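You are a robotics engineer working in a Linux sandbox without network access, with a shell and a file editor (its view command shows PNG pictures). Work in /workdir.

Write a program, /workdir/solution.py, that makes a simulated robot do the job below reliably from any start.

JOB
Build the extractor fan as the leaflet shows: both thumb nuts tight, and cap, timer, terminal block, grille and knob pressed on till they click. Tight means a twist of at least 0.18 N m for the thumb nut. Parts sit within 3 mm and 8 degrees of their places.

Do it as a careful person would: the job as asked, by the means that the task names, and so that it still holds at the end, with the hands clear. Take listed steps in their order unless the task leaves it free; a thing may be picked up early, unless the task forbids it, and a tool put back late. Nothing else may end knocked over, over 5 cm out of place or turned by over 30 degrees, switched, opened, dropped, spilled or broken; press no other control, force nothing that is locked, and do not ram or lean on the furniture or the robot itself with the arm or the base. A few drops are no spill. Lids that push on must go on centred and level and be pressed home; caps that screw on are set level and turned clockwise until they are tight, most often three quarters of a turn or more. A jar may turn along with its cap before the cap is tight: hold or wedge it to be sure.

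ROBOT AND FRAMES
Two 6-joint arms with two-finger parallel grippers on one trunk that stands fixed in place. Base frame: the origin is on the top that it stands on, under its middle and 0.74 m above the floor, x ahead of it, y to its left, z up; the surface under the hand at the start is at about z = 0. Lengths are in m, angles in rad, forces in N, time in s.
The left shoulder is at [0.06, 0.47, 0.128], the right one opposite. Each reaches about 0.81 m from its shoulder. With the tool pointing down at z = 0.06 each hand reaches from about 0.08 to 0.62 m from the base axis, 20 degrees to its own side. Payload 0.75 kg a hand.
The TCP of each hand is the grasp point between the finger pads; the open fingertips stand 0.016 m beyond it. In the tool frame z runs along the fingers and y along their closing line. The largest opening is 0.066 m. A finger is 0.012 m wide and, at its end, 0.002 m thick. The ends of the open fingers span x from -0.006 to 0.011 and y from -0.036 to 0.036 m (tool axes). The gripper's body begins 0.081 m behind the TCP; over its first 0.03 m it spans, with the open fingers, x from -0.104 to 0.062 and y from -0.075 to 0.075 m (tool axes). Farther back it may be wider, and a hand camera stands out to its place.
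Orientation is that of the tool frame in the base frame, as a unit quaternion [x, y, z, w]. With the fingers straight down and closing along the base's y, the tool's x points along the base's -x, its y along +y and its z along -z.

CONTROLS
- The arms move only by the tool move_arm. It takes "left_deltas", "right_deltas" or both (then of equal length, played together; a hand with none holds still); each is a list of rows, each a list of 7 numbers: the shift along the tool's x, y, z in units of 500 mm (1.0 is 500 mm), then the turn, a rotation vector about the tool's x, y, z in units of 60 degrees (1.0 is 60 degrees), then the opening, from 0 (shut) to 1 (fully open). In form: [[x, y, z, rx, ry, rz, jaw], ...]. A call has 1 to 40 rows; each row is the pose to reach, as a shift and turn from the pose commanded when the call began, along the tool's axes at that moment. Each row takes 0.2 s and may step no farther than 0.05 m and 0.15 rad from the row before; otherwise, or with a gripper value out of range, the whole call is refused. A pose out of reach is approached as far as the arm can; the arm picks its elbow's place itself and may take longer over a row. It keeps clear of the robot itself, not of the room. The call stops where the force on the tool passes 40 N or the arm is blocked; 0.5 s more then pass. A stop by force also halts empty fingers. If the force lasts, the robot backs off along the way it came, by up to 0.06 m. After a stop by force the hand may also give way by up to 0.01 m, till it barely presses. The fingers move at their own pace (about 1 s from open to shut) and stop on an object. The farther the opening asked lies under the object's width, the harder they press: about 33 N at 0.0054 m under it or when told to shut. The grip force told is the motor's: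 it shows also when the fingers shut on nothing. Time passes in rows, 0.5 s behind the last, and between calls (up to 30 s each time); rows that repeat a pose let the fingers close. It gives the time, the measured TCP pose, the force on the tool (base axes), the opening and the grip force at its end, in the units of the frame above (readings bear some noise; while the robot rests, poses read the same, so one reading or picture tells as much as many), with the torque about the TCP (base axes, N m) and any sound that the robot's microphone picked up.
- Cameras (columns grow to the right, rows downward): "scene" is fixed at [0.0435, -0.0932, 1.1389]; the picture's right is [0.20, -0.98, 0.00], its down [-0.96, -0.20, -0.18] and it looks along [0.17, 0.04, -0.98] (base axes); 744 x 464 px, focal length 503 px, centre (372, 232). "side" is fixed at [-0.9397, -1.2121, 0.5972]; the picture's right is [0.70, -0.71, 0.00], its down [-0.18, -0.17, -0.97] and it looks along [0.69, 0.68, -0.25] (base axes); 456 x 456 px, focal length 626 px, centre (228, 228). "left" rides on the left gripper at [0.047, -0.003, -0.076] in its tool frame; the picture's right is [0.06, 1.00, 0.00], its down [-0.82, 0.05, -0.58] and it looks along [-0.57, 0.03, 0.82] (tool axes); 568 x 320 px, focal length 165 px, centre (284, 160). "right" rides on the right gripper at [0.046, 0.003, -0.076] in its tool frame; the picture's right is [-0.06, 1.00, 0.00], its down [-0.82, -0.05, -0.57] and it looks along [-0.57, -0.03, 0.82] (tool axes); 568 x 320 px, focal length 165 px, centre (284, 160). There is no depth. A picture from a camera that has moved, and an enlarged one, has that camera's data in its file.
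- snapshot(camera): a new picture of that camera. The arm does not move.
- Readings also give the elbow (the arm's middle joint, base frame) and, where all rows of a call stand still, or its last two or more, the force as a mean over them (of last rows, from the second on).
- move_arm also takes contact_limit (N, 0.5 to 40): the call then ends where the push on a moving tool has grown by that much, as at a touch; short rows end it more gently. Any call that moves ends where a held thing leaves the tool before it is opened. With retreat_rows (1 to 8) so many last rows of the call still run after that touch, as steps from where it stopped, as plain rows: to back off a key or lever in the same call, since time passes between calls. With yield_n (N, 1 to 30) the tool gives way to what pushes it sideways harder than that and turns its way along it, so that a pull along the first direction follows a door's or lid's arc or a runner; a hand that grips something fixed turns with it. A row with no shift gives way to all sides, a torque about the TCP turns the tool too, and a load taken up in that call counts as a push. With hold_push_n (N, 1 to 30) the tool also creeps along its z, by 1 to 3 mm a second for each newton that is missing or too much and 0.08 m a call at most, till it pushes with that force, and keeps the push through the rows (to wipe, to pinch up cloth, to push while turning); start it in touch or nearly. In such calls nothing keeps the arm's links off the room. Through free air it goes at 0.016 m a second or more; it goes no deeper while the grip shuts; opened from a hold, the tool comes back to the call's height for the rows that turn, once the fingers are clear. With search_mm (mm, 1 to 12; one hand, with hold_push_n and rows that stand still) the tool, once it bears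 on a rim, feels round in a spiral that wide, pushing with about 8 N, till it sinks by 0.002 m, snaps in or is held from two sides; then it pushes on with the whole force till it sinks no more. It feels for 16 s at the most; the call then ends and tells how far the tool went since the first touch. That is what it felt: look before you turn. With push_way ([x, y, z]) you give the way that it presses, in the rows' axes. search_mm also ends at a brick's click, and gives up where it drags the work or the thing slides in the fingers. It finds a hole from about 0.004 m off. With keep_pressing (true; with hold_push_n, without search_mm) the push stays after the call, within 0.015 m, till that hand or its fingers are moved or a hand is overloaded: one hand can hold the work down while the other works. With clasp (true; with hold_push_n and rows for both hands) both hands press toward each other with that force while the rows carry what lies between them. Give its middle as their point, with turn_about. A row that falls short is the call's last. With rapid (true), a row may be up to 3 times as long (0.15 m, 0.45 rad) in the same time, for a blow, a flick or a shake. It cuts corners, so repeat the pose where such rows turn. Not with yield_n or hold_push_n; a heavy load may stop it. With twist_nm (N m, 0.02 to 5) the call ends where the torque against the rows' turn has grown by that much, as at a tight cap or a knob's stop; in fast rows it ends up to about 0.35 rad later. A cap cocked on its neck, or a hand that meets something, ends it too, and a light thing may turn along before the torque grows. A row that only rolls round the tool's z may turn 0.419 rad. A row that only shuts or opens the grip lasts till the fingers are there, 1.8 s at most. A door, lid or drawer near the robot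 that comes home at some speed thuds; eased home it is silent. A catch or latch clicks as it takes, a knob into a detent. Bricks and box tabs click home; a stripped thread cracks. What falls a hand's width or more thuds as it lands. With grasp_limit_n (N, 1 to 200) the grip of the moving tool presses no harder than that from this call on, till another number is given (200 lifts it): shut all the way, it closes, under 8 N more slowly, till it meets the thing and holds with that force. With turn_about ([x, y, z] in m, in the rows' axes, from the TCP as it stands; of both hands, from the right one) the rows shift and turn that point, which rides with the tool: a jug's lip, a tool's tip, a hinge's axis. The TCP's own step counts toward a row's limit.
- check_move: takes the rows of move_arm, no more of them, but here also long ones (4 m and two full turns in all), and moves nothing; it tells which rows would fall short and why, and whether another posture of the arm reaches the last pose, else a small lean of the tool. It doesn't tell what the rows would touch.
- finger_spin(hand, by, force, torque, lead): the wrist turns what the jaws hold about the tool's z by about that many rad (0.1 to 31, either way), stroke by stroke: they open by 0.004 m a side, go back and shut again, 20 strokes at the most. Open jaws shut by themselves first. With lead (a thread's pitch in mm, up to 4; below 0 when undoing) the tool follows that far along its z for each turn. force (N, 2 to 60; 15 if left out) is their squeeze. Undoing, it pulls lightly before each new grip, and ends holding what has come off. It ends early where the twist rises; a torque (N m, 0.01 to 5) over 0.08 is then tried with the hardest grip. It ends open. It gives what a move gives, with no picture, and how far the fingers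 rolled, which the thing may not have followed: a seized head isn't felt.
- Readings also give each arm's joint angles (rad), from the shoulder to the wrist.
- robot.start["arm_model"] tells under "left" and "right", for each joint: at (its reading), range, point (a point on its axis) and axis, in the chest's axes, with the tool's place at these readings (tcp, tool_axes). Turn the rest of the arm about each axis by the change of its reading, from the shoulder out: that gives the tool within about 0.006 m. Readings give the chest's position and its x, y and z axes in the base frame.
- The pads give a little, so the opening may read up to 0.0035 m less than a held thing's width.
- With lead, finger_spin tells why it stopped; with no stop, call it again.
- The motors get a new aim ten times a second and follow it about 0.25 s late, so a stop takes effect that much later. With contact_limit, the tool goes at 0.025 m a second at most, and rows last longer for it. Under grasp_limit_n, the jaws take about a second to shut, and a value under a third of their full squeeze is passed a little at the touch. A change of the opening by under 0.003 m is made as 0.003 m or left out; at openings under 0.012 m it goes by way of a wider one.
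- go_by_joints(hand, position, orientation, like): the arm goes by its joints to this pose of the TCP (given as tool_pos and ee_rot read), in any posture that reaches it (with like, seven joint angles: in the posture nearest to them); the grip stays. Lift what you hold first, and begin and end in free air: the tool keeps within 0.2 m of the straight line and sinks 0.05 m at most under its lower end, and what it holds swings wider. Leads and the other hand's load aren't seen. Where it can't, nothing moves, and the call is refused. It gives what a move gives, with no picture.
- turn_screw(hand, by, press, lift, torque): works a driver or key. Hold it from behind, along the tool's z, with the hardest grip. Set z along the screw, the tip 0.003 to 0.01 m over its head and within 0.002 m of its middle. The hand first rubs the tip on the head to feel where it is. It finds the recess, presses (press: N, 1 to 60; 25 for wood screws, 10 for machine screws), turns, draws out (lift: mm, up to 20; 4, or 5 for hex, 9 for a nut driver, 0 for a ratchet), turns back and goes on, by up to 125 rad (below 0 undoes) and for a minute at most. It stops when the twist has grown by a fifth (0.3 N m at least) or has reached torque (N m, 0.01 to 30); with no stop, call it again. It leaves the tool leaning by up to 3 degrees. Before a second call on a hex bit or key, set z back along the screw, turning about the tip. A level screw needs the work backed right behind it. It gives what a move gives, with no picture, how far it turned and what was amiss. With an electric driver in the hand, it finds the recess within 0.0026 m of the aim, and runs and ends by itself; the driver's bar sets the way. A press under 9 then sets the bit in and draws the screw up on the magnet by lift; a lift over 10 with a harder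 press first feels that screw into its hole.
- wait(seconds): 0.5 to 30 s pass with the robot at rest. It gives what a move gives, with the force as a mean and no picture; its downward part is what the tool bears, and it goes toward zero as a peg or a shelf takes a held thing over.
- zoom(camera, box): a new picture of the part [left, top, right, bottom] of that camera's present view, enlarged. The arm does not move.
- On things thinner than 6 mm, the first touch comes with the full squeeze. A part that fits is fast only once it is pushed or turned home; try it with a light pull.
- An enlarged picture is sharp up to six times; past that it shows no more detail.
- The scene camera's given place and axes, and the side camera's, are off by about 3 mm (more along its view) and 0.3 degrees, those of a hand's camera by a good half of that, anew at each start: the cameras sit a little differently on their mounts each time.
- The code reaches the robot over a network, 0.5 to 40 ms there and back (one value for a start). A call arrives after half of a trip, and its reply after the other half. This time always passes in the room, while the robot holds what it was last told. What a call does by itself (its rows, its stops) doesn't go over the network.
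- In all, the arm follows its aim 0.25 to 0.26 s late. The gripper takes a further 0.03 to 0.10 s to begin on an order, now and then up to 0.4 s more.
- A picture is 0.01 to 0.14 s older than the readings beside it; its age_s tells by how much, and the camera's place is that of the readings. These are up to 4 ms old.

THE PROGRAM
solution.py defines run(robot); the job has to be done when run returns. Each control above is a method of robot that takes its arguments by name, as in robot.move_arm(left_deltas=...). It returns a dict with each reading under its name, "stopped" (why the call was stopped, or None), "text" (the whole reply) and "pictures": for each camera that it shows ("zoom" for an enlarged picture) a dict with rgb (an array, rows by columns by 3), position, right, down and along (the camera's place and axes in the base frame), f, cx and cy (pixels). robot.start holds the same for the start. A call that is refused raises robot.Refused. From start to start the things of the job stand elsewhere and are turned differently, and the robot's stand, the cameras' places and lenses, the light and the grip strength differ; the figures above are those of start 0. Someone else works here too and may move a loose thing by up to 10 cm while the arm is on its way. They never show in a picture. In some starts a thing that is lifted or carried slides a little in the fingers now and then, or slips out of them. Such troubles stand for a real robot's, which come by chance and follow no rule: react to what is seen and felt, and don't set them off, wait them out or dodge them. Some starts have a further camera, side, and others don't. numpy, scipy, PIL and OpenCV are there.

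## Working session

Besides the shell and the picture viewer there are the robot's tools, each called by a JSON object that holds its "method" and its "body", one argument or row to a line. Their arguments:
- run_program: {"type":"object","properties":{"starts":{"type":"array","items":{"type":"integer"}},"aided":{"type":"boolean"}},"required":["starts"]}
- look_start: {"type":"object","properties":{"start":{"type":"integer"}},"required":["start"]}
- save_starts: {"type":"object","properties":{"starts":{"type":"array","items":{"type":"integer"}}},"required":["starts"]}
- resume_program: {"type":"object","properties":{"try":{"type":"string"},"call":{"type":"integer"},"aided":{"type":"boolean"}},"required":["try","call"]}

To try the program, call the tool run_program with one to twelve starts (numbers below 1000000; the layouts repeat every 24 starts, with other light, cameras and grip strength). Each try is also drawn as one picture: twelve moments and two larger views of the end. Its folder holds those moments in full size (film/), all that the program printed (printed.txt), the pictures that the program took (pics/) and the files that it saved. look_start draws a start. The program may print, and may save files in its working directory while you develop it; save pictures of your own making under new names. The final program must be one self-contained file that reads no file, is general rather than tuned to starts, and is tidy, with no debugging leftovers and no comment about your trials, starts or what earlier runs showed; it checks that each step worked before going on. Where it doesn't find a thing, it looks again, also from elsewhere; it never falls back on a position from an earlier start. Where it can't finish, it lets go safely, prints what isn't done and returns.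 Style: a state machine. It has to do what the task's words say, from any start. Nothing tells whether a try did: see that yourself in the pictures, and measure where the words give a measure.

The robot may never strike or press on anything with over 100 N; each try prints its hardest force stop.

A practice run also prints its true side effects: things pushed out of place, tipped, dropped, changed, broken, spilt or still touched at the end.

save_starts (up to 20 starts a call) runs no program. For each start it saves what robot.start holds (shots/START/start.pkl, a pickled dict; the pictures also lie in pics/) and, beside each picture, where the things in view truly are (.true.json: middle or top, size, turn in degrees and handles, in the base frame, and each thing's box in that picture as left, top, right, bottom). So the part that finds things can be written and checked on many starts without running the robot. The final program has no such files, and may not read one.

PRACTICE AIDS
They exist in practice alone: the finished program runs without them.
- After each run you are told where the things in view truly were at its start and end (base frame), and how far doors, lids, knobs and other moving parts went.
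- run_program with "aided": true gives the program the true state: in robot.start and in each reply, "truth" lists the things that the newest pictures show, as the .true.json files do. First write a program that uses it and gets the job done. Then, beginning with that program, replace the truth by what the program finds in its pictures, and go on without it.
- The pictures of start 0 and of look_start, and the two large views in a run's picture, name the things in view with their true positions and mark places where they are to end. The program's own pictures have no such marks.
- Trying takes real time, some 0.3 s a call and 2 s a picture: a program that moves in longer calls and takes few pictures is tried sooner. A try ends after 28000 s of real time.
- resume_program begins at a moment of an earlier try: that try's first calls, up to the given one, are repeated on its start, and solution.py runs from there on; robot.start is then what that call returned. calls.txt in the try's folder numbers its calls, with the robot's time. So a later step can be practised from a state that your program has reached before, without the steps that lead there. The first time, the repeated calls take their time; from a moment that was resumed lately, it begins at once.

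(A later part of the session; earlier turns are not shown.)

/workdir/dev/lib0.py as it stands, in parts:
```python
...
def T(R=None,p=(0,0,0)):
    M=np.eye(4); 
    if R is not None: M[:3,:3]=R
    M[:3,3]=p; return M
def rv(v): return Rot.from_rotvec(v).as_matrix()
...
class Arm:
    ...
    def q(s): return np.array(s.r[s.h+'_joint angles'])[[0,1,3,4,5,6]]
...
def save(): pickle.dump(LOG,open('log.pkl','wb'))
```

```bash
cd /workdir; cat > dev/mont.py <<'EOF'
import sys,pickle,numpy as np
from PIL import Image,ImageDraw
def mont(ims,path,cols=3,labels=None):
    h=max(i.shape[0] for i in ims); w=max(i.shape[1] for i in ims)
    rows=(len(ims)+cols-1)//cols
    M=Image.new('RGB',(w*cols,h*rows)); d=ImageDraw.Draw(M)
    for k,i in enumerate(ims):
        M.paste(Image.fromarray(i),((k%cols)*w,(k//cols)*h))
        if labels: d.text(((k%cols)*w+3,(k//cols)*h+3),str(labels[k]),fill=(255,0,255))
    M.save(path)
if __name__=='__main__':
    L=pickle.load(open(sys.argv[1],'rb'))
    idx=eval(sys.argv[2]); 
    mont([L[i]['pic']['rgb'] for i in idx],sys.argv[3],int(sys.argv[4]) if len(sys.argv)>4 else 3,[f"{i} {L[i]['tag']}" for i in idx])
EOF
python3 - <<'EOF'
import pickle
L=pickle.load(open('runs/004_start0/log.pkl','rb'))
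for i,l in enumerate(L):
    tr={t['name']:(t['centre'],t.get('yaw')) for t in (l['truth'] or [])}
    print(i,l['tag'],tr.get('fan back plate'),tr.get('fan hood'),(l['read'][:3,3]-l['cmd'][:3,3]).round(4)*1000) if not l['tag'].endswith('z') else 0
EOF
python3 dev/mont.py runs/004_start0/log.pkl 'range(13,41,4)' /tmp/a.png
```

```text
0 scene fan back plate ([0.322, 0.075, 0.04], 5.0) ([0.396, -0.184, 0.047], -95.0) [0. 0. 0.]
1 scene fan motor ([0.322, 0.075, 0.04], 5.0) ([0.396, -0.184, 0.047], -95.0) [0. 0. 0.]
2 scene impeller ([0.322, 0.075, 0.04], 5.0) ([0.396, -0.184, 0.047], -95.0) [0. 0. 0.]
3 scene capacitor ([0.322, 0.075, 0.04], 5.0) ([0.396, -0.184, 0.047], -95.0) [0. 0. 0.]
4 scene fan hood ([0.322, 0.075, 0.04], 5.0) ([0.396, -0.184, 0.047], -95.0) [0. 0. 0.]
5 scene filter pad ([0.322, 0.075, 0.04], 5.0) ([0.396, -0.184, 0.047], -95.0) [0. 0. 0.]
6 scene spinner cap ([0.322, 0.075, 0.04], 5.0) ([0.396, -0.184, 0.047], -95.0) [0. 0. 0.]
7 scene timer module ([0.322, 0.075, 0.04], 5.0) ([0.396, -0.184, 0.047], -95.0) [0. 0. 0.]
8 scene terminal block ([0.322, 0.075, 0.04], 5.0) ([0.396, -0.184, 0.047], -95.0) [0. 0. 0.]
9 scene thumb nut ([0.322, 0.075, 0.04], 5.0) ([0.396, -0.184, 0.047], -95.0) [0. 0. 0.]
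10 scene round grille ([0.322, 0.075, 0.04], 5.0) ([0.396, -0.184, 0.047], -95.0) [0. 0. 0.]
11 scene timer knob ([0.322, 0.075, 0.04], 5.0) ([0.396, -0.184, 0.047], -95.0) [0. 0. 0.]
12 plate ([0.322, 0.075, 0.04], 5.0) ([0.396, -0.184, 0.047], -95.0) [-1.  -0.7 -3. ]
16 plate ([0.322, 0.075, 0.04], 5.0) ([0.396, -0.184, 0.047], -95.0) [ 0.7 -0.9 -9.3]
20 plate ([0.322, 0.075, 0.04], 5.0) ([0.396, -0.184, 0.047], -95.0) [-0.2  1.2 -4.4]
24 plate ([0.322, 0.075, 0.04], 5.0) ([0.396, -0.184, 0.047], -95.0) [ 0.3  2.3 -1.5]
28 plate ([0.322, 0.075, 0.04], 5.0) ([0.396, -0.184, 0.047], -95.0) [14.6 21.7 -2.6]
32 plate ([0.322, 0.075, 0.04], 5.0) ([0.396, -0.184, 0.047], -95.0) [ 61.2 -82.9   7.3]
36 plate ([0.322, 0.075, 0.04], 5.0) ([0.396, -0.184, 0.047], -95.0) [-81.7  99.5 -54.7]
40 fan motor ([0.322, 0.075, 0.04], 5.0) ([0.396, -0.184, 0.047], -95.0) [-269.8 -372.8  -58. ]
42 impeller ([0.322, 0.075, 0.04], 5.0) ([0.396, -0.184, 0.047], -95.0) [-238.  -560.   -28.1]
44 spinner cap ([0.342, 0.102, 0.04], 2.0) ([0.399, -0.185, 0.047], -96.0) [ -79.  -247.1  -42. ]
46 timer module ([0.342, 0.102, 0.04], 2.0) ([0.399, -0.185, 0.047], -96.0) [ -52.5 -376.5  -25.2]
48 terminal block ([0.344, 0.105, 0.04], 2.0) ([0.399, -0.185, 0.047], -96.0) [  68.8 -248.6  -33.7]
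50 round grille ([0.344, 0.105, 0.04], 2.0) ([0.4, -0.245, 0.052], -86.0) [  24.  -526.4  -10.4]
52 timer knob ([0.344, 0.105, 0.04], 2.0) ([0.4, -0.245, 0.05], -86.0) [ 106.8 -527.3    1.5]
54 capacitor ([0.344, 0.105, 0.04], 2.0) ([0.399, -0.244, 0.047], -86.0) [ 178.9 -201.7  -26.5]
56 hood ([0.344, 0.105, 0.04], 2.0) ([0.399, -0.244, 0.047], -86.0) [-2.4  0.5 -2. ]
60 hood ([0.344, 0.105, 0.04], 2.0) ([0.399, -0.244, 0.047], -86.0) [ 1.5  1.2 -7.9]
64 hood ([0.344, 0.105, 0.04], 2.0) ([0.399, -0.244, 0.047], -86.0) [-1.4 -2.  -2.2]
68 hood ([0.344, 0.105, 0.04], 2.0) ([0.399, -0.244, 0.047], -86.0) [ 1.6 -1.7 -2.7]
72 filter pad ([0.344, 0.105, 0.04], 2.0) ([0.399, -0.244, 0.047], -86.0) [1.7 0.  3.6]
74 thumb nut ([0.344, 0.105, 0.04], 2.0) ([0.399, -0.244, 0.047], -86.0) [ 2.7 -3.   2.4]
76 grip ([0.344, 0.105, 0.04], 2.0) ([0.399, -0.244, 0.047], -86.0) [ 0.3 -0.6  0.3]
78 own ([0.344, 0.105, 0.04], 2.0) ([0.399, -0.244, 0.047], -86.0) [-57.4 136.7 -62.7]
79 grip ([0.344, 0.105, 0.04], 2.0) ([0.399, -0.244, 0.047], -86.0) [ 0.3 -0.6  0.3]
81 own ([0.344, 0.105, 0.04], 2.0) ([0.399, -0.244, 0.047], -86.0) [-58.2 136.  -61.1]
82 grip ([0.344, 0.105, 0.04], 2.0) ([0.399, -0.244, 0.047], -86.0) [ 0.3 -0.6  0.3]
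84 own ([0.344, 0.105, 0.04], 2.0) ([0.399, -0.244, 0.047], -86.0) [-58.4 136.1 -61.3]
85 grip ([0.344, 0.105, 0.04], 2.0) ([0.399, -0.244, 0.047], -86.0) [ 0.3 -0.6  0.3]
87 own ([0.344, 0.105, 0.04], 2.0) ([0.399, -0.244, 0.047], -86.0) [-58.9 136.6 -61.6]
```

View /workdir/runs/004_start0/film.png

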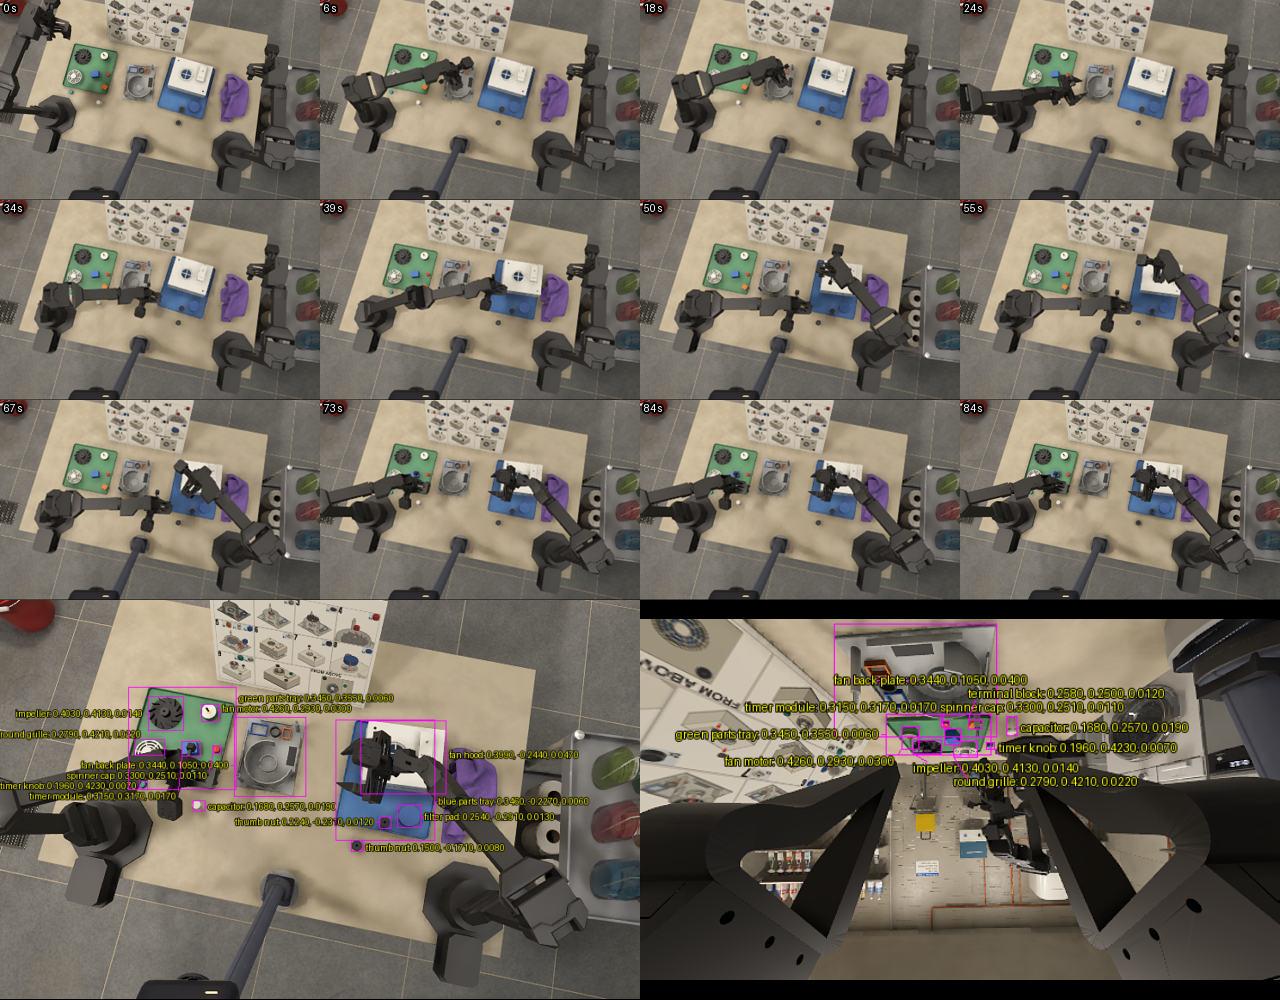

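View /tmp/a.png

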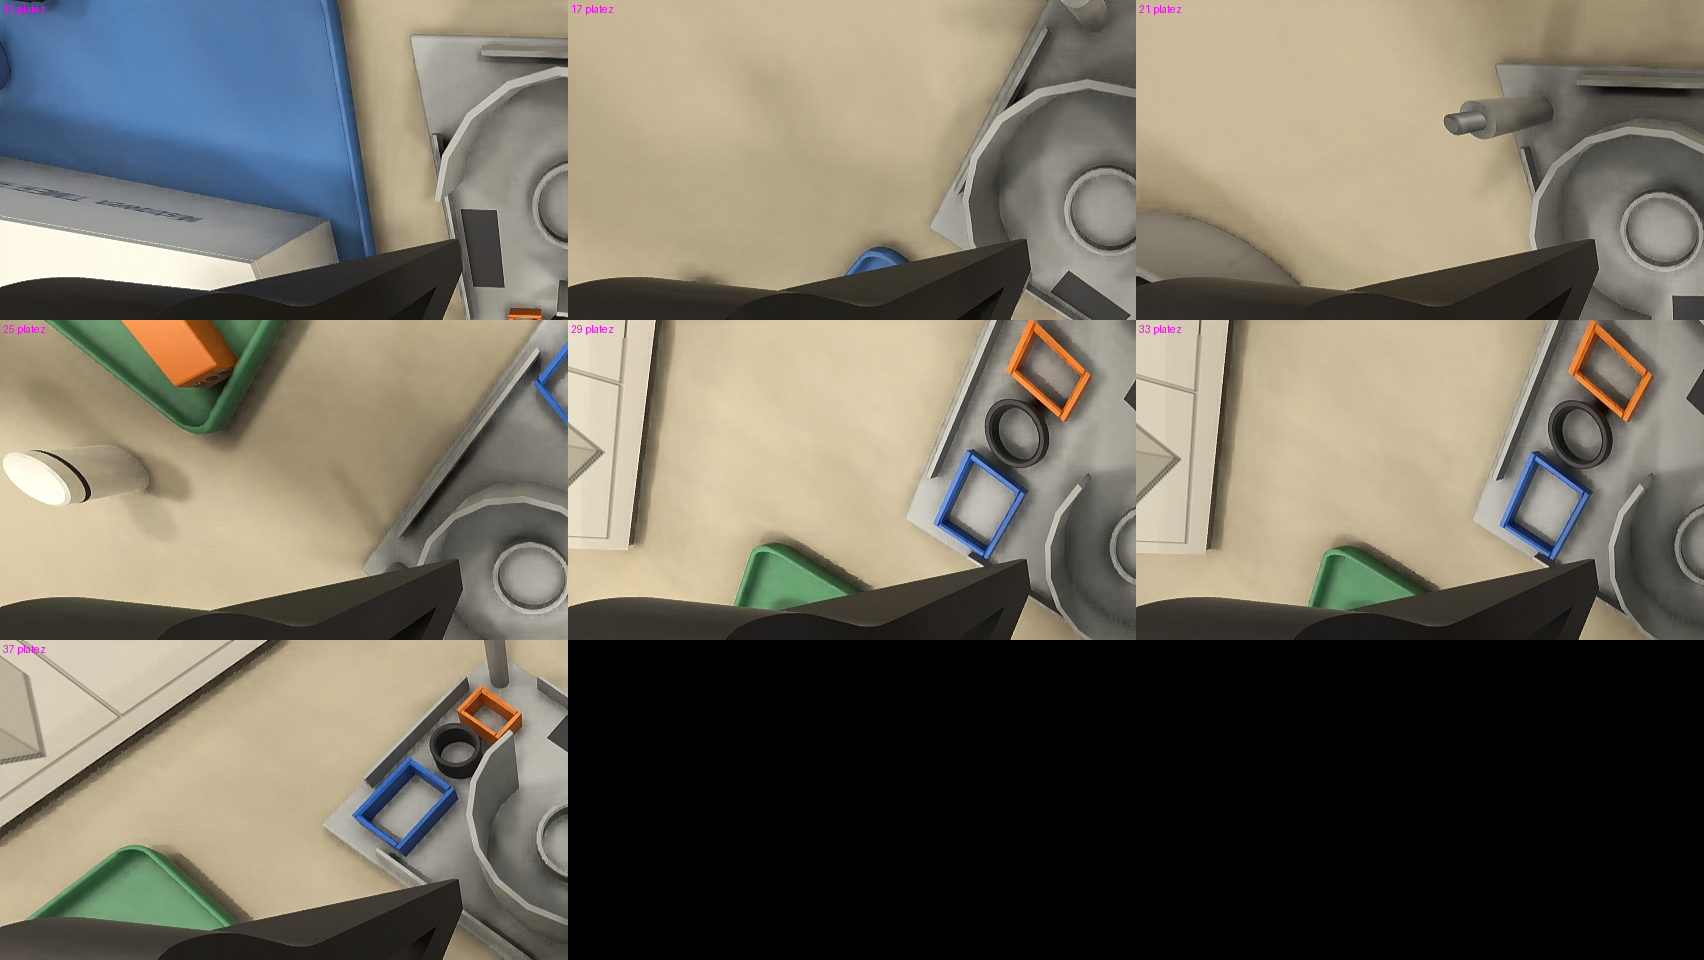

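```bash
cd /workdir; cat > /tmp/a.py <<'EOF'
import pickle,numpy as np,sys
sys.path.insert(0,'dev')
from lib0 import *
np.set_printoptions(precision=4,suppress=True,linewidth=200)
L=pickle.load(open('runs/004_start0/log.pkl','rb'))
idx=[0,1,3,4,5,6]
def fk(m,q):
    M=np.eye(4)
    for k,i in enumerate(idx):
        a=np.array(m['axis'][i]); a/=np.linalg.norm(a); p=np.array(m['point'][i])+[0,0,.128]
        R=rv(a*(q[k]-m['at'][i])); M=M@T(R,p-R@p)
    return M@T(Rot.from_matrix(np.array(m['tool_axes']).T).as_matrix(),np.array(m['tcp'])+[0,0,.128]),M
for s in range(4):
    st=pickle.load(open(f'shots/{s}/start.pkl','rb'))
    for h in('left','right'):
        m=st['arm_model'][h]
        print(s,h); 
        F,_=fk(m,np.zeros(6)); print(F[:3].ravel())
        M=np.eye(4)
        for k,i in enumerate(idx):
            a=np.array(m['axis'][i]); a/=np.linalg.norm(a); p=np.array(m['point'][i])+[0,0,.128]
            if s==0: print('   ',M[:3,:3]@a,M[:3,:3]@p+M[:3,3])
            R=rv(a*(-m['at'][i])); M=M@T(R,p-R@p)
st=pickle.load(open(f'shots/0/start.pkl','rb'))
for l in L[12:]:
    if l['tag'].endswith('z'): continue
    h=l['cam']
    F,_=fk(st['arm_model'][h],l['q'])
    p=l['pic']; C=T(np.array([p['right'],p['down'],p['along']]).T,p['position'])
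    X=np.linalg.inv(l['read'])@C
    print(h,l['q'],(F[:3,3]-l['read'][:3,3])*1000,Rot.from_matrix(F[:3,:3]@l['read'][:3,:3].T).as_rotvec(), X[:3,3]*1000, X[:3,2])
EOF
python3 /tmp/a.py; grep -i -m5 'short' runs/004_start0/printed.txt
```

```text
0 left
[ 1.      0.0009 -0.0009  0.1193 -0.0009  1.      0.      0.47    0.0009 -0.      1.      0.9278]
    [ 0.  0. -1.] [0.06 0.47 0.08]
    [0.0001 1.     0.    ] [0.06  0.47  0.128]
    [ 0.0001  1.     -0.    ] [0.1196 0.47   0.428 ]
    [ 0.0001 -0.0001 -1.    ] [0.1196 0.47   0.628 ]
    [ 0.0001  1.     -0.    ] [0.1195 0.47   0.728 ]
    [ 0.0001 -0.     -1.    ] [0.1194 0.47   0.8328]
0 right
[ 1.     -0.0009 -0.0007  0.1194  0.0009  1.     -0.     -0.4701  0.0007  0.      1.      0.9279]
    [0. 0. 1.] [ 0.06 -0.47  0.08]
    [-0.  1.  0.] [ 0.06  -0.47   0.128]
    [-0.  1.  0.] [ 0.1195 -0.47    0.428 ]
    [0. 0. 1.] [ 0.1195 -0.47    0.6281]
    [-0.0001  1.     -0.    ] [ 0.1195 -0.47    0.728 ]
    [0.0001 0.     1.    ] [ 0.1195 -0.4701  0.8328]
1 left
[ 1.      0.0008 -0.0008  0.1194 -0.0008  1.     -0.      0.47    0.0008  0.      1.      0.9277]
1 right
[ 1.     -0.0008 -0.0008  0.1195  0.0008  1.      0.     -0.47    0.0008 -0.      1.      0.9277]
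2 left
[ 1.      0.0006 -0.0008  0.1195 -0.0006  1.     -0.      0.47    0.0008  0.      1.      0.928 ]
2 right
[ 1.     -0.0008 -0.0007  0.1196  0.0008  1.      0.     -0.47    0.0007 -0.      1.      0.9277]
3 left
[ 1.      0.0008 -0.0007  0.1196 -0.0008  1.      0.0001  0.47    0.0007 -0.0001  1.      0.9278]
3 right
[ 1.     -0.0008 -0.0007  0.1194  0.0008  1.      0.0001 -0.47    0.0007 -0.0001  1.      0.9277]
left [ 1.047  0.377  1.391 -0.01   1.384  1.047] [-0.1232  0.086  -0.4669] [-0.0001  0.0018  0.0009] [ 46.435   -2.6229 -76.6236] [-0.5743  0.0352  0.8179]
left [ 0.998  0.347  1.456 -0.012  1.363  0.127] [-0.1168 -0.0361  0.4824] [ 0.0003 -0.0006  0.0008] [ 46.7175  -2.8256 -76.9384] [-0.5732  0.0363  0.8186]
left [ 0.953  0.347  1.442 -0.012  1.368 -0.618] [-0.4897 -0.0474 -0.3583] [0.0001 0.0007 0.001 ] [ 46.7069  -3.0213 -76.5584] [-0.5736  0.0359  0.8183]
left [ 0.925  0.407  1.337 -0.012  1.407 -1.433] [-0.5904 -0.181   0.0216] [ 0.0017  0.0003 -0.0016] [ 46.3246  -2.7283 -76.4699] [-0.5713  0.0339  0.82  ]
left [ 0.997  0.443  1.283 -0.014  1.422 -3.058] [-0.0895 -0.1551  0.0456] [-0.0009 -0.0006 -0.0017] [ 46.351   -2.9083 -76.6948] [-0.5739  0.0333  0.8183]
left [ 1.009  0.445  1.279 -0.024  1.424 -3.058] [-0.2157 -0.7096  0.4112] [-0.001  -0.0019 -0.0018] [ 46.1332  -2.4802 -76.7945] [-0.5741  0.0315  0.8181]
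left [ 1.072 -0.131  2.41  -0.925  0.157 -2.14 ] [ 0.1845 -0.4231  0.1551] [-0.0013 -0.0004  0.0007] [ 46.8162  -2.9916 -76.6412] [-0.5735  0.0326  0.8185]
left [ 1.433  0.728  1.129 -0.161  1.15  -1.782] [-0.5294 -0.2307 -0.024 ] [-0.0019  0.0011 -0.0001] [ 46.4119  -2.9846 -76.4861] [-0.5742  0.0344  0.818 ]
left [ 1.435  1.155  0.26  -0.152  1.564 -1.836] [-0.2946  0.0601  0.5174] [-0.0006  0.0002 -0.0005] [ 46.5807  -2.961  -76.444 ] [-0.5745  0.0329  0.8178]
left [ 1.204  0.527  1.503 -0.127  0.934 -2.004] [-0.2226 -0.0362 -0.0508] [0.0011 0.0001 0.0008] [ 46.4963  -2.9433 -76.5452] [-0.5731  0.0327  0.8188]
left [ 1.227  0.71   1.094 -0.122  1.15  -2.   ] [0.4716 0.1783 0.6575] [-0.0018 -0.0004  0.0007] [ 46.4427  -2.9761 -76.5802] [-0.5734  0.0342  0.8186]
left [ 1.065  0.632  1.281 -0.089  1.049 -2.157] [0.0541 0.3391 0.036 ] [0.0007 0.0008 0.0016] [ 46.4261  -2.8779 -76.8023] [-0.5741  0.0334  0.8181]
left [ 1.189  1.117  0.253 -0.105  1.578 -2.073] [ 0.2683  0.5177 -0.7088] [0.0019 0.     0.0023] [ 46.4494  -3.2862 -76.7028] [-0.5736  0.0329  0.8184]
left [ 1.189  1.122  0.248 -0.105  1.583 -2.08 ] [ 0.2461 -0.03    0.7218] [-0.0008 -0.0004 -0.0008] [ 46.7454  -2.9306 -76.6794] [-0.574   0.0327  0.8181]
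left [ 0.97   0.496  1.47  -0.066  0.986 -2.258] [ 0.2874  0.3626 -0.3053] [-0.0006 -0.0012  0.0019] [ 46.3854  -2.8731 -76.881 ] [-0.5718  0.033   0.8198]
right [ 0.761  0.227  1.543 -0.007  1.384  0.761] [-0.5179  0.1296 -0.2107] [-0.0016  0.0016  0.0006] [ 47.0515   2.9907 -75.7474] [-0.5742 -0.0346  0.818 ]
right [ 0.698  0.225  1.566 -0.012  1.372 -0.169] [ 0.1246 -0.2619 -0.1841] [ 0.0017 -0.0003 -0.0022] [ 46.5494   3.244  -75.5402] [-0.5764 -0.0345  0.8164]
right [ 0.654  0.232  1.536 -0.01   1.379 -0.911] [-0.04    0.0129 -0.0615] [-0.0004 -0.0002 -0.0018] [ 46.2592   3.063  -75.5502] [-0.5741 -0.0365  0.818 ]
right [ 0.543 -0.278  2.374  0.386  0.504 -0.627] [-0.0458 -0.3547  0.0633] [ 0.0009  0.0002 -0.0008] [ 46.9294   2.9924 -75.6152] [-0.5755 -0.0347  0.8171]
right [ 0.894 -0.052  2.164 -0.016  1.031 -0.15 ] [-0.1623 -0.2514 -0.2271] [-0.0007 -0.0007  0.0025] [ 46.4811   3.1306 -75.6265] [-0.5759 -0.0349  0.8167]
right [ 1.059  0.054  2.042 -0.016  1.045  0.019] [ 0.0047  0.0507 -0.2297] [0.0008 0.0003 0.0018] [ 46.3678   2.8544 -75.6926] [-0.575  -0.0341  0.8175]
right [ 0.712 -0.091  1.984  1.009  0.808 -1.447] [ 0.1637 -0.3219  0.2157] [ 0.0003 -0.0004 -0.0002] [ 47.7025   3.0307 -74.6717] [-0.5765 -0.0379  0.8163]
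left [ 0.937 -0.264  2.248 -0.056  0.944 -2.297] [ 0.1754 -0.177   0.4297] [-0.0011 -0.003  -0.0027] [ 46.3792  -2.8359 -76.5202] [-0.5725  0.0321  0.8192]
right [ 0.712 -0.091  1.984  1.009  0.808 -1.447] [ 0.1637 -0.3219  0.2157] [ 0.0003 -0.0004 -0.0002] [ 48.1668   3.0411 -74.4611] [-0.5758 -0.0386  0.8167]
left [ 0.946 -0.269  2.25  -0.066  0.942 -3.053] [ 0.1413  0.0071 -0.1466] [-0.0002 -0.0011 -0.0009] [ 46.1209  -2.6616 -76.7291] [-0.5742  0.0318  0.818 ]
right [ 0.712 -0.091  1.984  1.009  0.808 -1.447] [ 0.1637 -0.3219  0.2157] [ 0.0003 -0.0004 -0.0002] [ 48.5499   3.0497 -74.3088] [-0.5755 -0.0392  0.8168]
left [ 0.948 -0.271  2.251 -0.066  0.942 -3.061] [-0.2988 -0.2156  0.3269] [-0.0022 -0.0014 -0.002 ] [ 46.1861  -2.7289 -76.5384] [-0.5736  0.0328  0.8185]
right [ 0.712 -0.091  1.984  1.009  0.808 -1.447] [ 0.1637 -0.3219  0.2157] [ 0.0003 -0.0004 -0.0002] [ 48.7955   2.9554 -74.1334] [-0.5751 -0.0396  0.8171]
left [ 0.948 -0.271  2.251 -0.068  0.944 -2.274] [ 0.1855 -0.2727  0.5584] [-0.0029 -0.0011  0.0011] [ 46.4761  -3.0897 -77.0052] [-0.5731  0.0338  0.8189]
```

```bash
cd /workdir; python3 dev/mont.py runs/004_start0/log.pkl '[1,2,3,5,8,10]' /tmp/a.png 2;  python3 dev/mont.py runs/004_start0/log.pkl '[12,14,22,26,56,58,62,66,70,73,75,87]' /tmp/b.png 3
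```

```text
(no output)
```

View /tmp/a.png

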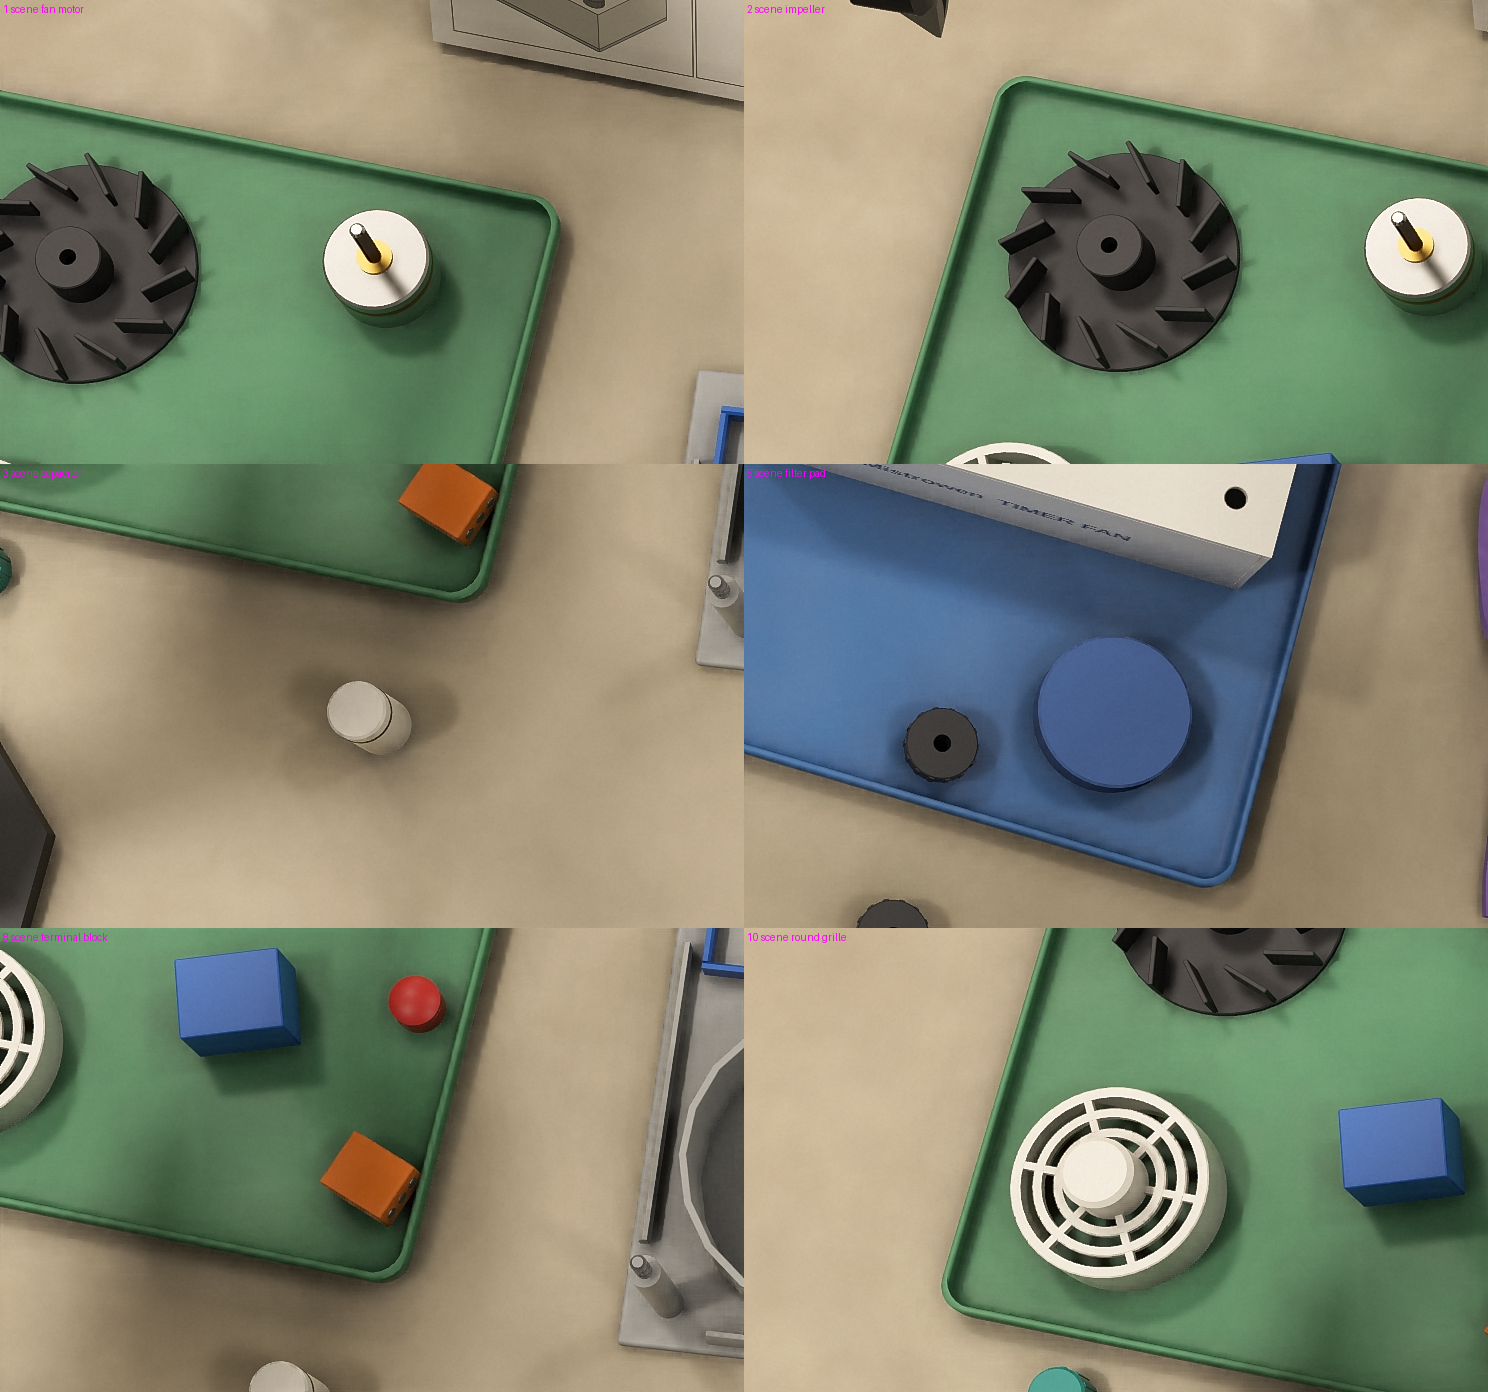

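View /tmp/b.png

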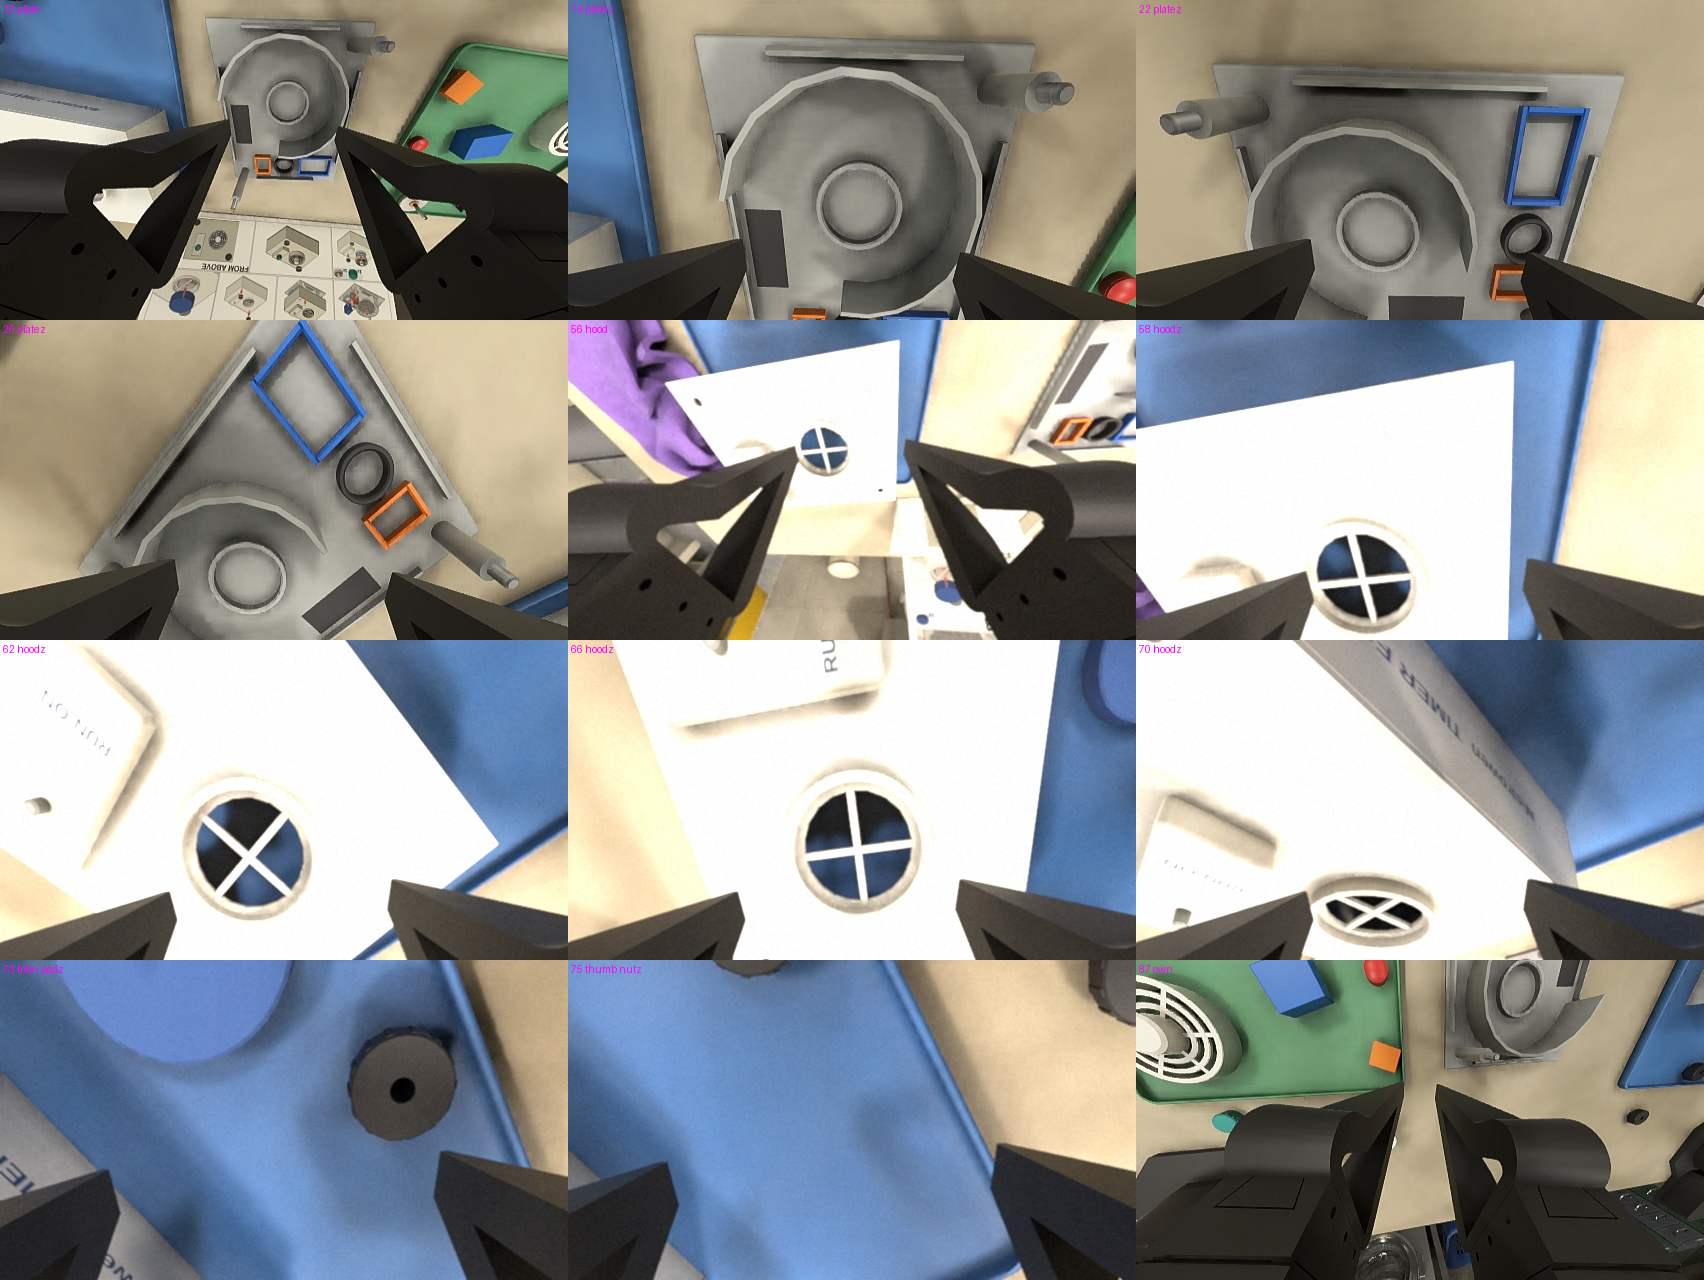

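```bash
cd /workdir/dev; cat > lib0.py <<'EOF'
import numpy as np, time, pickle
from scipy.spatial.transform import Rotation as Rot
np.set_printoptions(precision=4,suppress=True,linewidth=200)
def T(R=None,p=(0,0,0)):
    M=np.eye(4); 
    if R is not None: M[:3,:3]=R
    M[:3,3]=p; return M
def rv(v): return Rot.from_rotvec(v).as_matrix()
def Rz(a): c,s=np.cos(a),np.sin(a); return np.array([[c,-s,0],[s,c,0],[0,0,1.]])
def Ry(a): c,s=np.cos(a),np.sin(a); return np.array([[c,0,s],[0,1.,0],[-s,0,c]])
DOWN=np.diag([-1.,1,-1])
def pose(p,yaw=0,pitch=0,roll=0):
    return T(Rz(np.radians(yaw))@DOWN@rv([0,np.radians(pitch),0])@rv([np.radians(roll),0,0]),p)
LOG=[]
LO=np.array([-3.054,-1.815,.035,-3.054,-1.83,-3.054]); HI=np.array([3.054,1.22,3.106,3.054,2.199,3.054])
def frames(h,q):
    s=-1 if h=='left' else 1
    sh=np.array([.06,-s*.47,.128])
    R1=Rz(s*q[0]); R2=R1@Ry(q[1]); e=sh+R2@[.05955,0,.3]; R3=R2@Ry(q[2]); w=e+R3@[0,0,.3]
    R4=R3@Rz(s*q[3]); R5=R4@Ry(q[4]); R6=R5@Rz(s*q[5])
    ax=np.array([s*R1[:,2],R1[:,1],R1[:,1],s*R3[:,2],R4[:,1],s*R5[:,2]]); pt=np.array([sh,sh,e,w,w,w])
    return T(R6,w+.2*R6[:,2]),ax,pt
def fk(h,q): return frames(h,q)[0]
def jac(h,q):
    M,ax,pt=frames(h,q); return np.vstack([np.cross(ax,M[:3,3]-pt).T,ax.T])
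def ik(h,P):
    s=-1 if h=='left' else 1
    w=P[:3,3]-.2*P[:3,2]-[.06,-s*.47,.128]
    a=np.arctan2(w[1],w[0]); r=np.hypot(w[0],w[1]); d=np.hypot(r,w[2]); L=np.hypot(.05955,.3); o=np.arctan2(.05955,.3)
    if d>L+.3-1e-3: return None
    b=np.arccos((L*L+d*d-.09)/(2*L*d)); g=np.arccos((L*L+.09-d*d)/(2*L*.3))
    q2=np.arctan2(r,w[2])-b-o; q3=np.pi-g+o
    W=(Rz(a)@Ry(q2+q3)).T@P[:3,:3]
    q5=np.arccos(np.clip(W[2,2],-1,1)); q4=np.arctan2(W[1,2],W[0,2]); q6=np.arctan2(W[2,1],-W[2,0])
    q=np.array([s*a,q2,q3,s*q4,q5,s*q6])
    return q if (q>LO).all() and (q<HI).all() else None
DB=np.array([.006,.018,.012,.012,.012,.008])
class Arm:
    def __init__(s,robot,h):
        s.robot=robot; s.h=h; s.r=robot.start; s.qc=s.q(); s.jaw=1.
    @property
    def cmd(s): return fk(s.h,s.qc)
    def read(s): return T(Rot.from_quat(s.r[s.h+'_ee_rot']).as_matrix(),s.r[s.h+'_tool_pos'])
    def q(s): return np.array(s.r[s.h+'_joint angles'])[[0,1,3,4,5,6]]
    def rows(s,qs,jaw=None,**kw):
        if jaw is not None: s.jaw=jaw
        inv=np.linalg.inv(s.cmd); rows=[]
        for q in qs:
            D=inv@fk(s.h,q)
            rows.append([*(D[:3,3]/.5),*(Rot.from_matrix(D[:3,:3]).as_rotvec()/(np.pi/3)),s.jaw])
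        s.r=s.robot.move_arm(**{s.h+'_deltas':[[float(x) for x in r] for r in rows]},**kw)
        s.qc=np.array(qs[-1]).copy()
        extra=[l for l in s.r['text'].split('\n') if not l.startswith(('left_','right_','chest','t:','left joints','right joints'))]
        if extra: print('EXTRA',extra)
        return s.r
    def go(s,P,step=.04,jaw=None,**kw):
        q1=ik(s.h,P)
        if q1 is None: print('no ik',P[:3,3]); return None
        q0=s.qc.copy(); A=s.cmd; n=1
        while True:
            qs=[]
            for k in range(1,n+1):
                Q=fk(s.h,q0+(q1-q0)*k/n); Q[:3,3]=A[:3,3]+(P[:3,3]-A[:3,3])*k/n
                q=ik(s.h,Q); qs.append(q if q is not None else q0+(q1-q0)*k/n)
            Ps=[A]+[fk(s.h,q) for q in qs]
            if all(np.linalg.norm(a[:3,3]-b[:3,3])<step and Rot.from_matrix(a[:3,:3].T@b[:3,:3]).magnitude()<.14 for a,b in zip(Ps,Ps[1:])): break
            n+=1
            if n>100: print('no path'); return None
        for k in range(0,n,20): s.rows(qs[k:k+20],jaw,**kw)
        return s.r
    def shot(s,tag,box=None,cam=None):
        cam=cam or s.h
        r=s.robot.snapshot(camera=cam) if box is None else s.robot.zoom(camera=cam,box=[int(b) for b in box])
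        p=list(r['pictures'].values())[0]
        LOG.append(dict(tag=tag,cam=cam,pic=p,q=s.q(),read=s.read(),cmd=s.cmd.copy(),qc=s.qc.copy(),truth=r.get('truth'),opening=s.r[s.h+'_opening'],force=s.r[s.h+'_contact_force']))
        return p
def project(p,X):
    d=np.asarray(X)-p['position']; z=d@p['along']
    return np.stack([p['cx']+p['f']*(d@p['right'])/z,p['cy']+p['f']*(d@p['down'])/z],-1)
def boxat(p,X,zoom):
    H,W=p['rgb'].shape[:2]; u,v=project(p,X); w,h=W/zoom,H/zoom
    l=np.clip(u-w/2,0,W-w); t=np.clip(v-h/2,0,H-h)
    return [l,t,l+w,t+h]
def save(): pickle.dump(LOG,open('log.pkl','wb'))
EOF
cat > e1.py <<'EOF'
def run(robot):
    L=Arm(robot,'left'); R=Arm(robot,'right')
    tr={t['name']:np.array(t['centre']) for t in robot.start['truth']}
    sc=robot.start['pictures']['scene']
    for n,c in tr.items():
        if n in('fan back plate','fan hood'): L.shot('scene '+n,boxat(sc,c,3.5),'scene')
    c=tr['fan back plate']
    for yaw,pitch,z,off in [(0,0,.13,-.0),(-50,0,.13,-.0),(-90,0,.13,-.0),(-135,0,.13,-.0),(60,0,.13,-.0),(-50,-30,.12,-.08),(-50,25,.13,.04),(-90,30,.13,.04)]:
        o=Rz(np.radians(yaw))@[off,0,0]
        L.go(pose([c[0]+o[0],c[1]+o[1],z],yaw,pitch)); L.rows([L.qc]*2)
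        p=L.shot('plate'); L.shot('platez',boxat(p,c-[0,0,.03],1.8))
    L.go(pose([.3,.3,.16],0))
    for n in ['fan motor','impeller','spinner cap','timer module','terminal block','round grille','timer knob','capacitor']:
        c=tr[n]
        for pitch,d in((0,[.0,0,.06]),(-25,[-.04,0,.05])):
            if L.go(pose(c+d,0,pitch)) is None: continue
            L.rows([L.qc]*2)
            p=L.shot(n); L.shot(n+'z',boxat(p,c,2.5 if n in('impeller','round grille') else 4))
        L.go(pose(c+[0,0,.1],0))
    L.go(pose([.3,.4,.2],0))
    c=tr['fan hood']
    for yaw,pitch,z,off in [(0,0,.17,.0),(50,0,.17,.0),(90,0,.17,.0),(50,-35,.12,-.1),(0,-35,.13,-.12)]:
        o=Rz(np.radians(yaw))@[off,0,0]
        R.go(pose([c[0]+o[0],c[1]+o[1],z],yaw,pitch)); R.rows([R.qc]*2)
        p=R.shot('hood'); R.shot('hoodz',boxat(p,c+[0,0,.02],1.8))
    for n in ['filter pad','thumb nut']:
        c=tr[n]
        R.go(pose([c[0],c[1],c[2]+.12],60))
        R.go(pose([c[0],c[1],c[2]+.06],60)); R.rows([R.qc]*2)
        p=R.shot(n); R.shot(n+'z',boxat(p,c,3))
    # look at the other gripper
    R.go(pose([.3,-.2,.2],60))
    R.go(pose([.3,-.08,.25],90,-55))
    for yaw,jaw in [(0,1),(-90,1),(-90,0),(-45,0.3)]:
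        L.go(pose([.3,.12,.16],yaw),jaw=jaw); L.rows([L.qc]*6); R.rows([R.qc])
        R.shot('grip'); R.shot('gripz',[142,0,426,160]); L.shot('own')
    save()
EOF
cat lib0.py e1.py > ../solution.py
```

```text
(no output)
```

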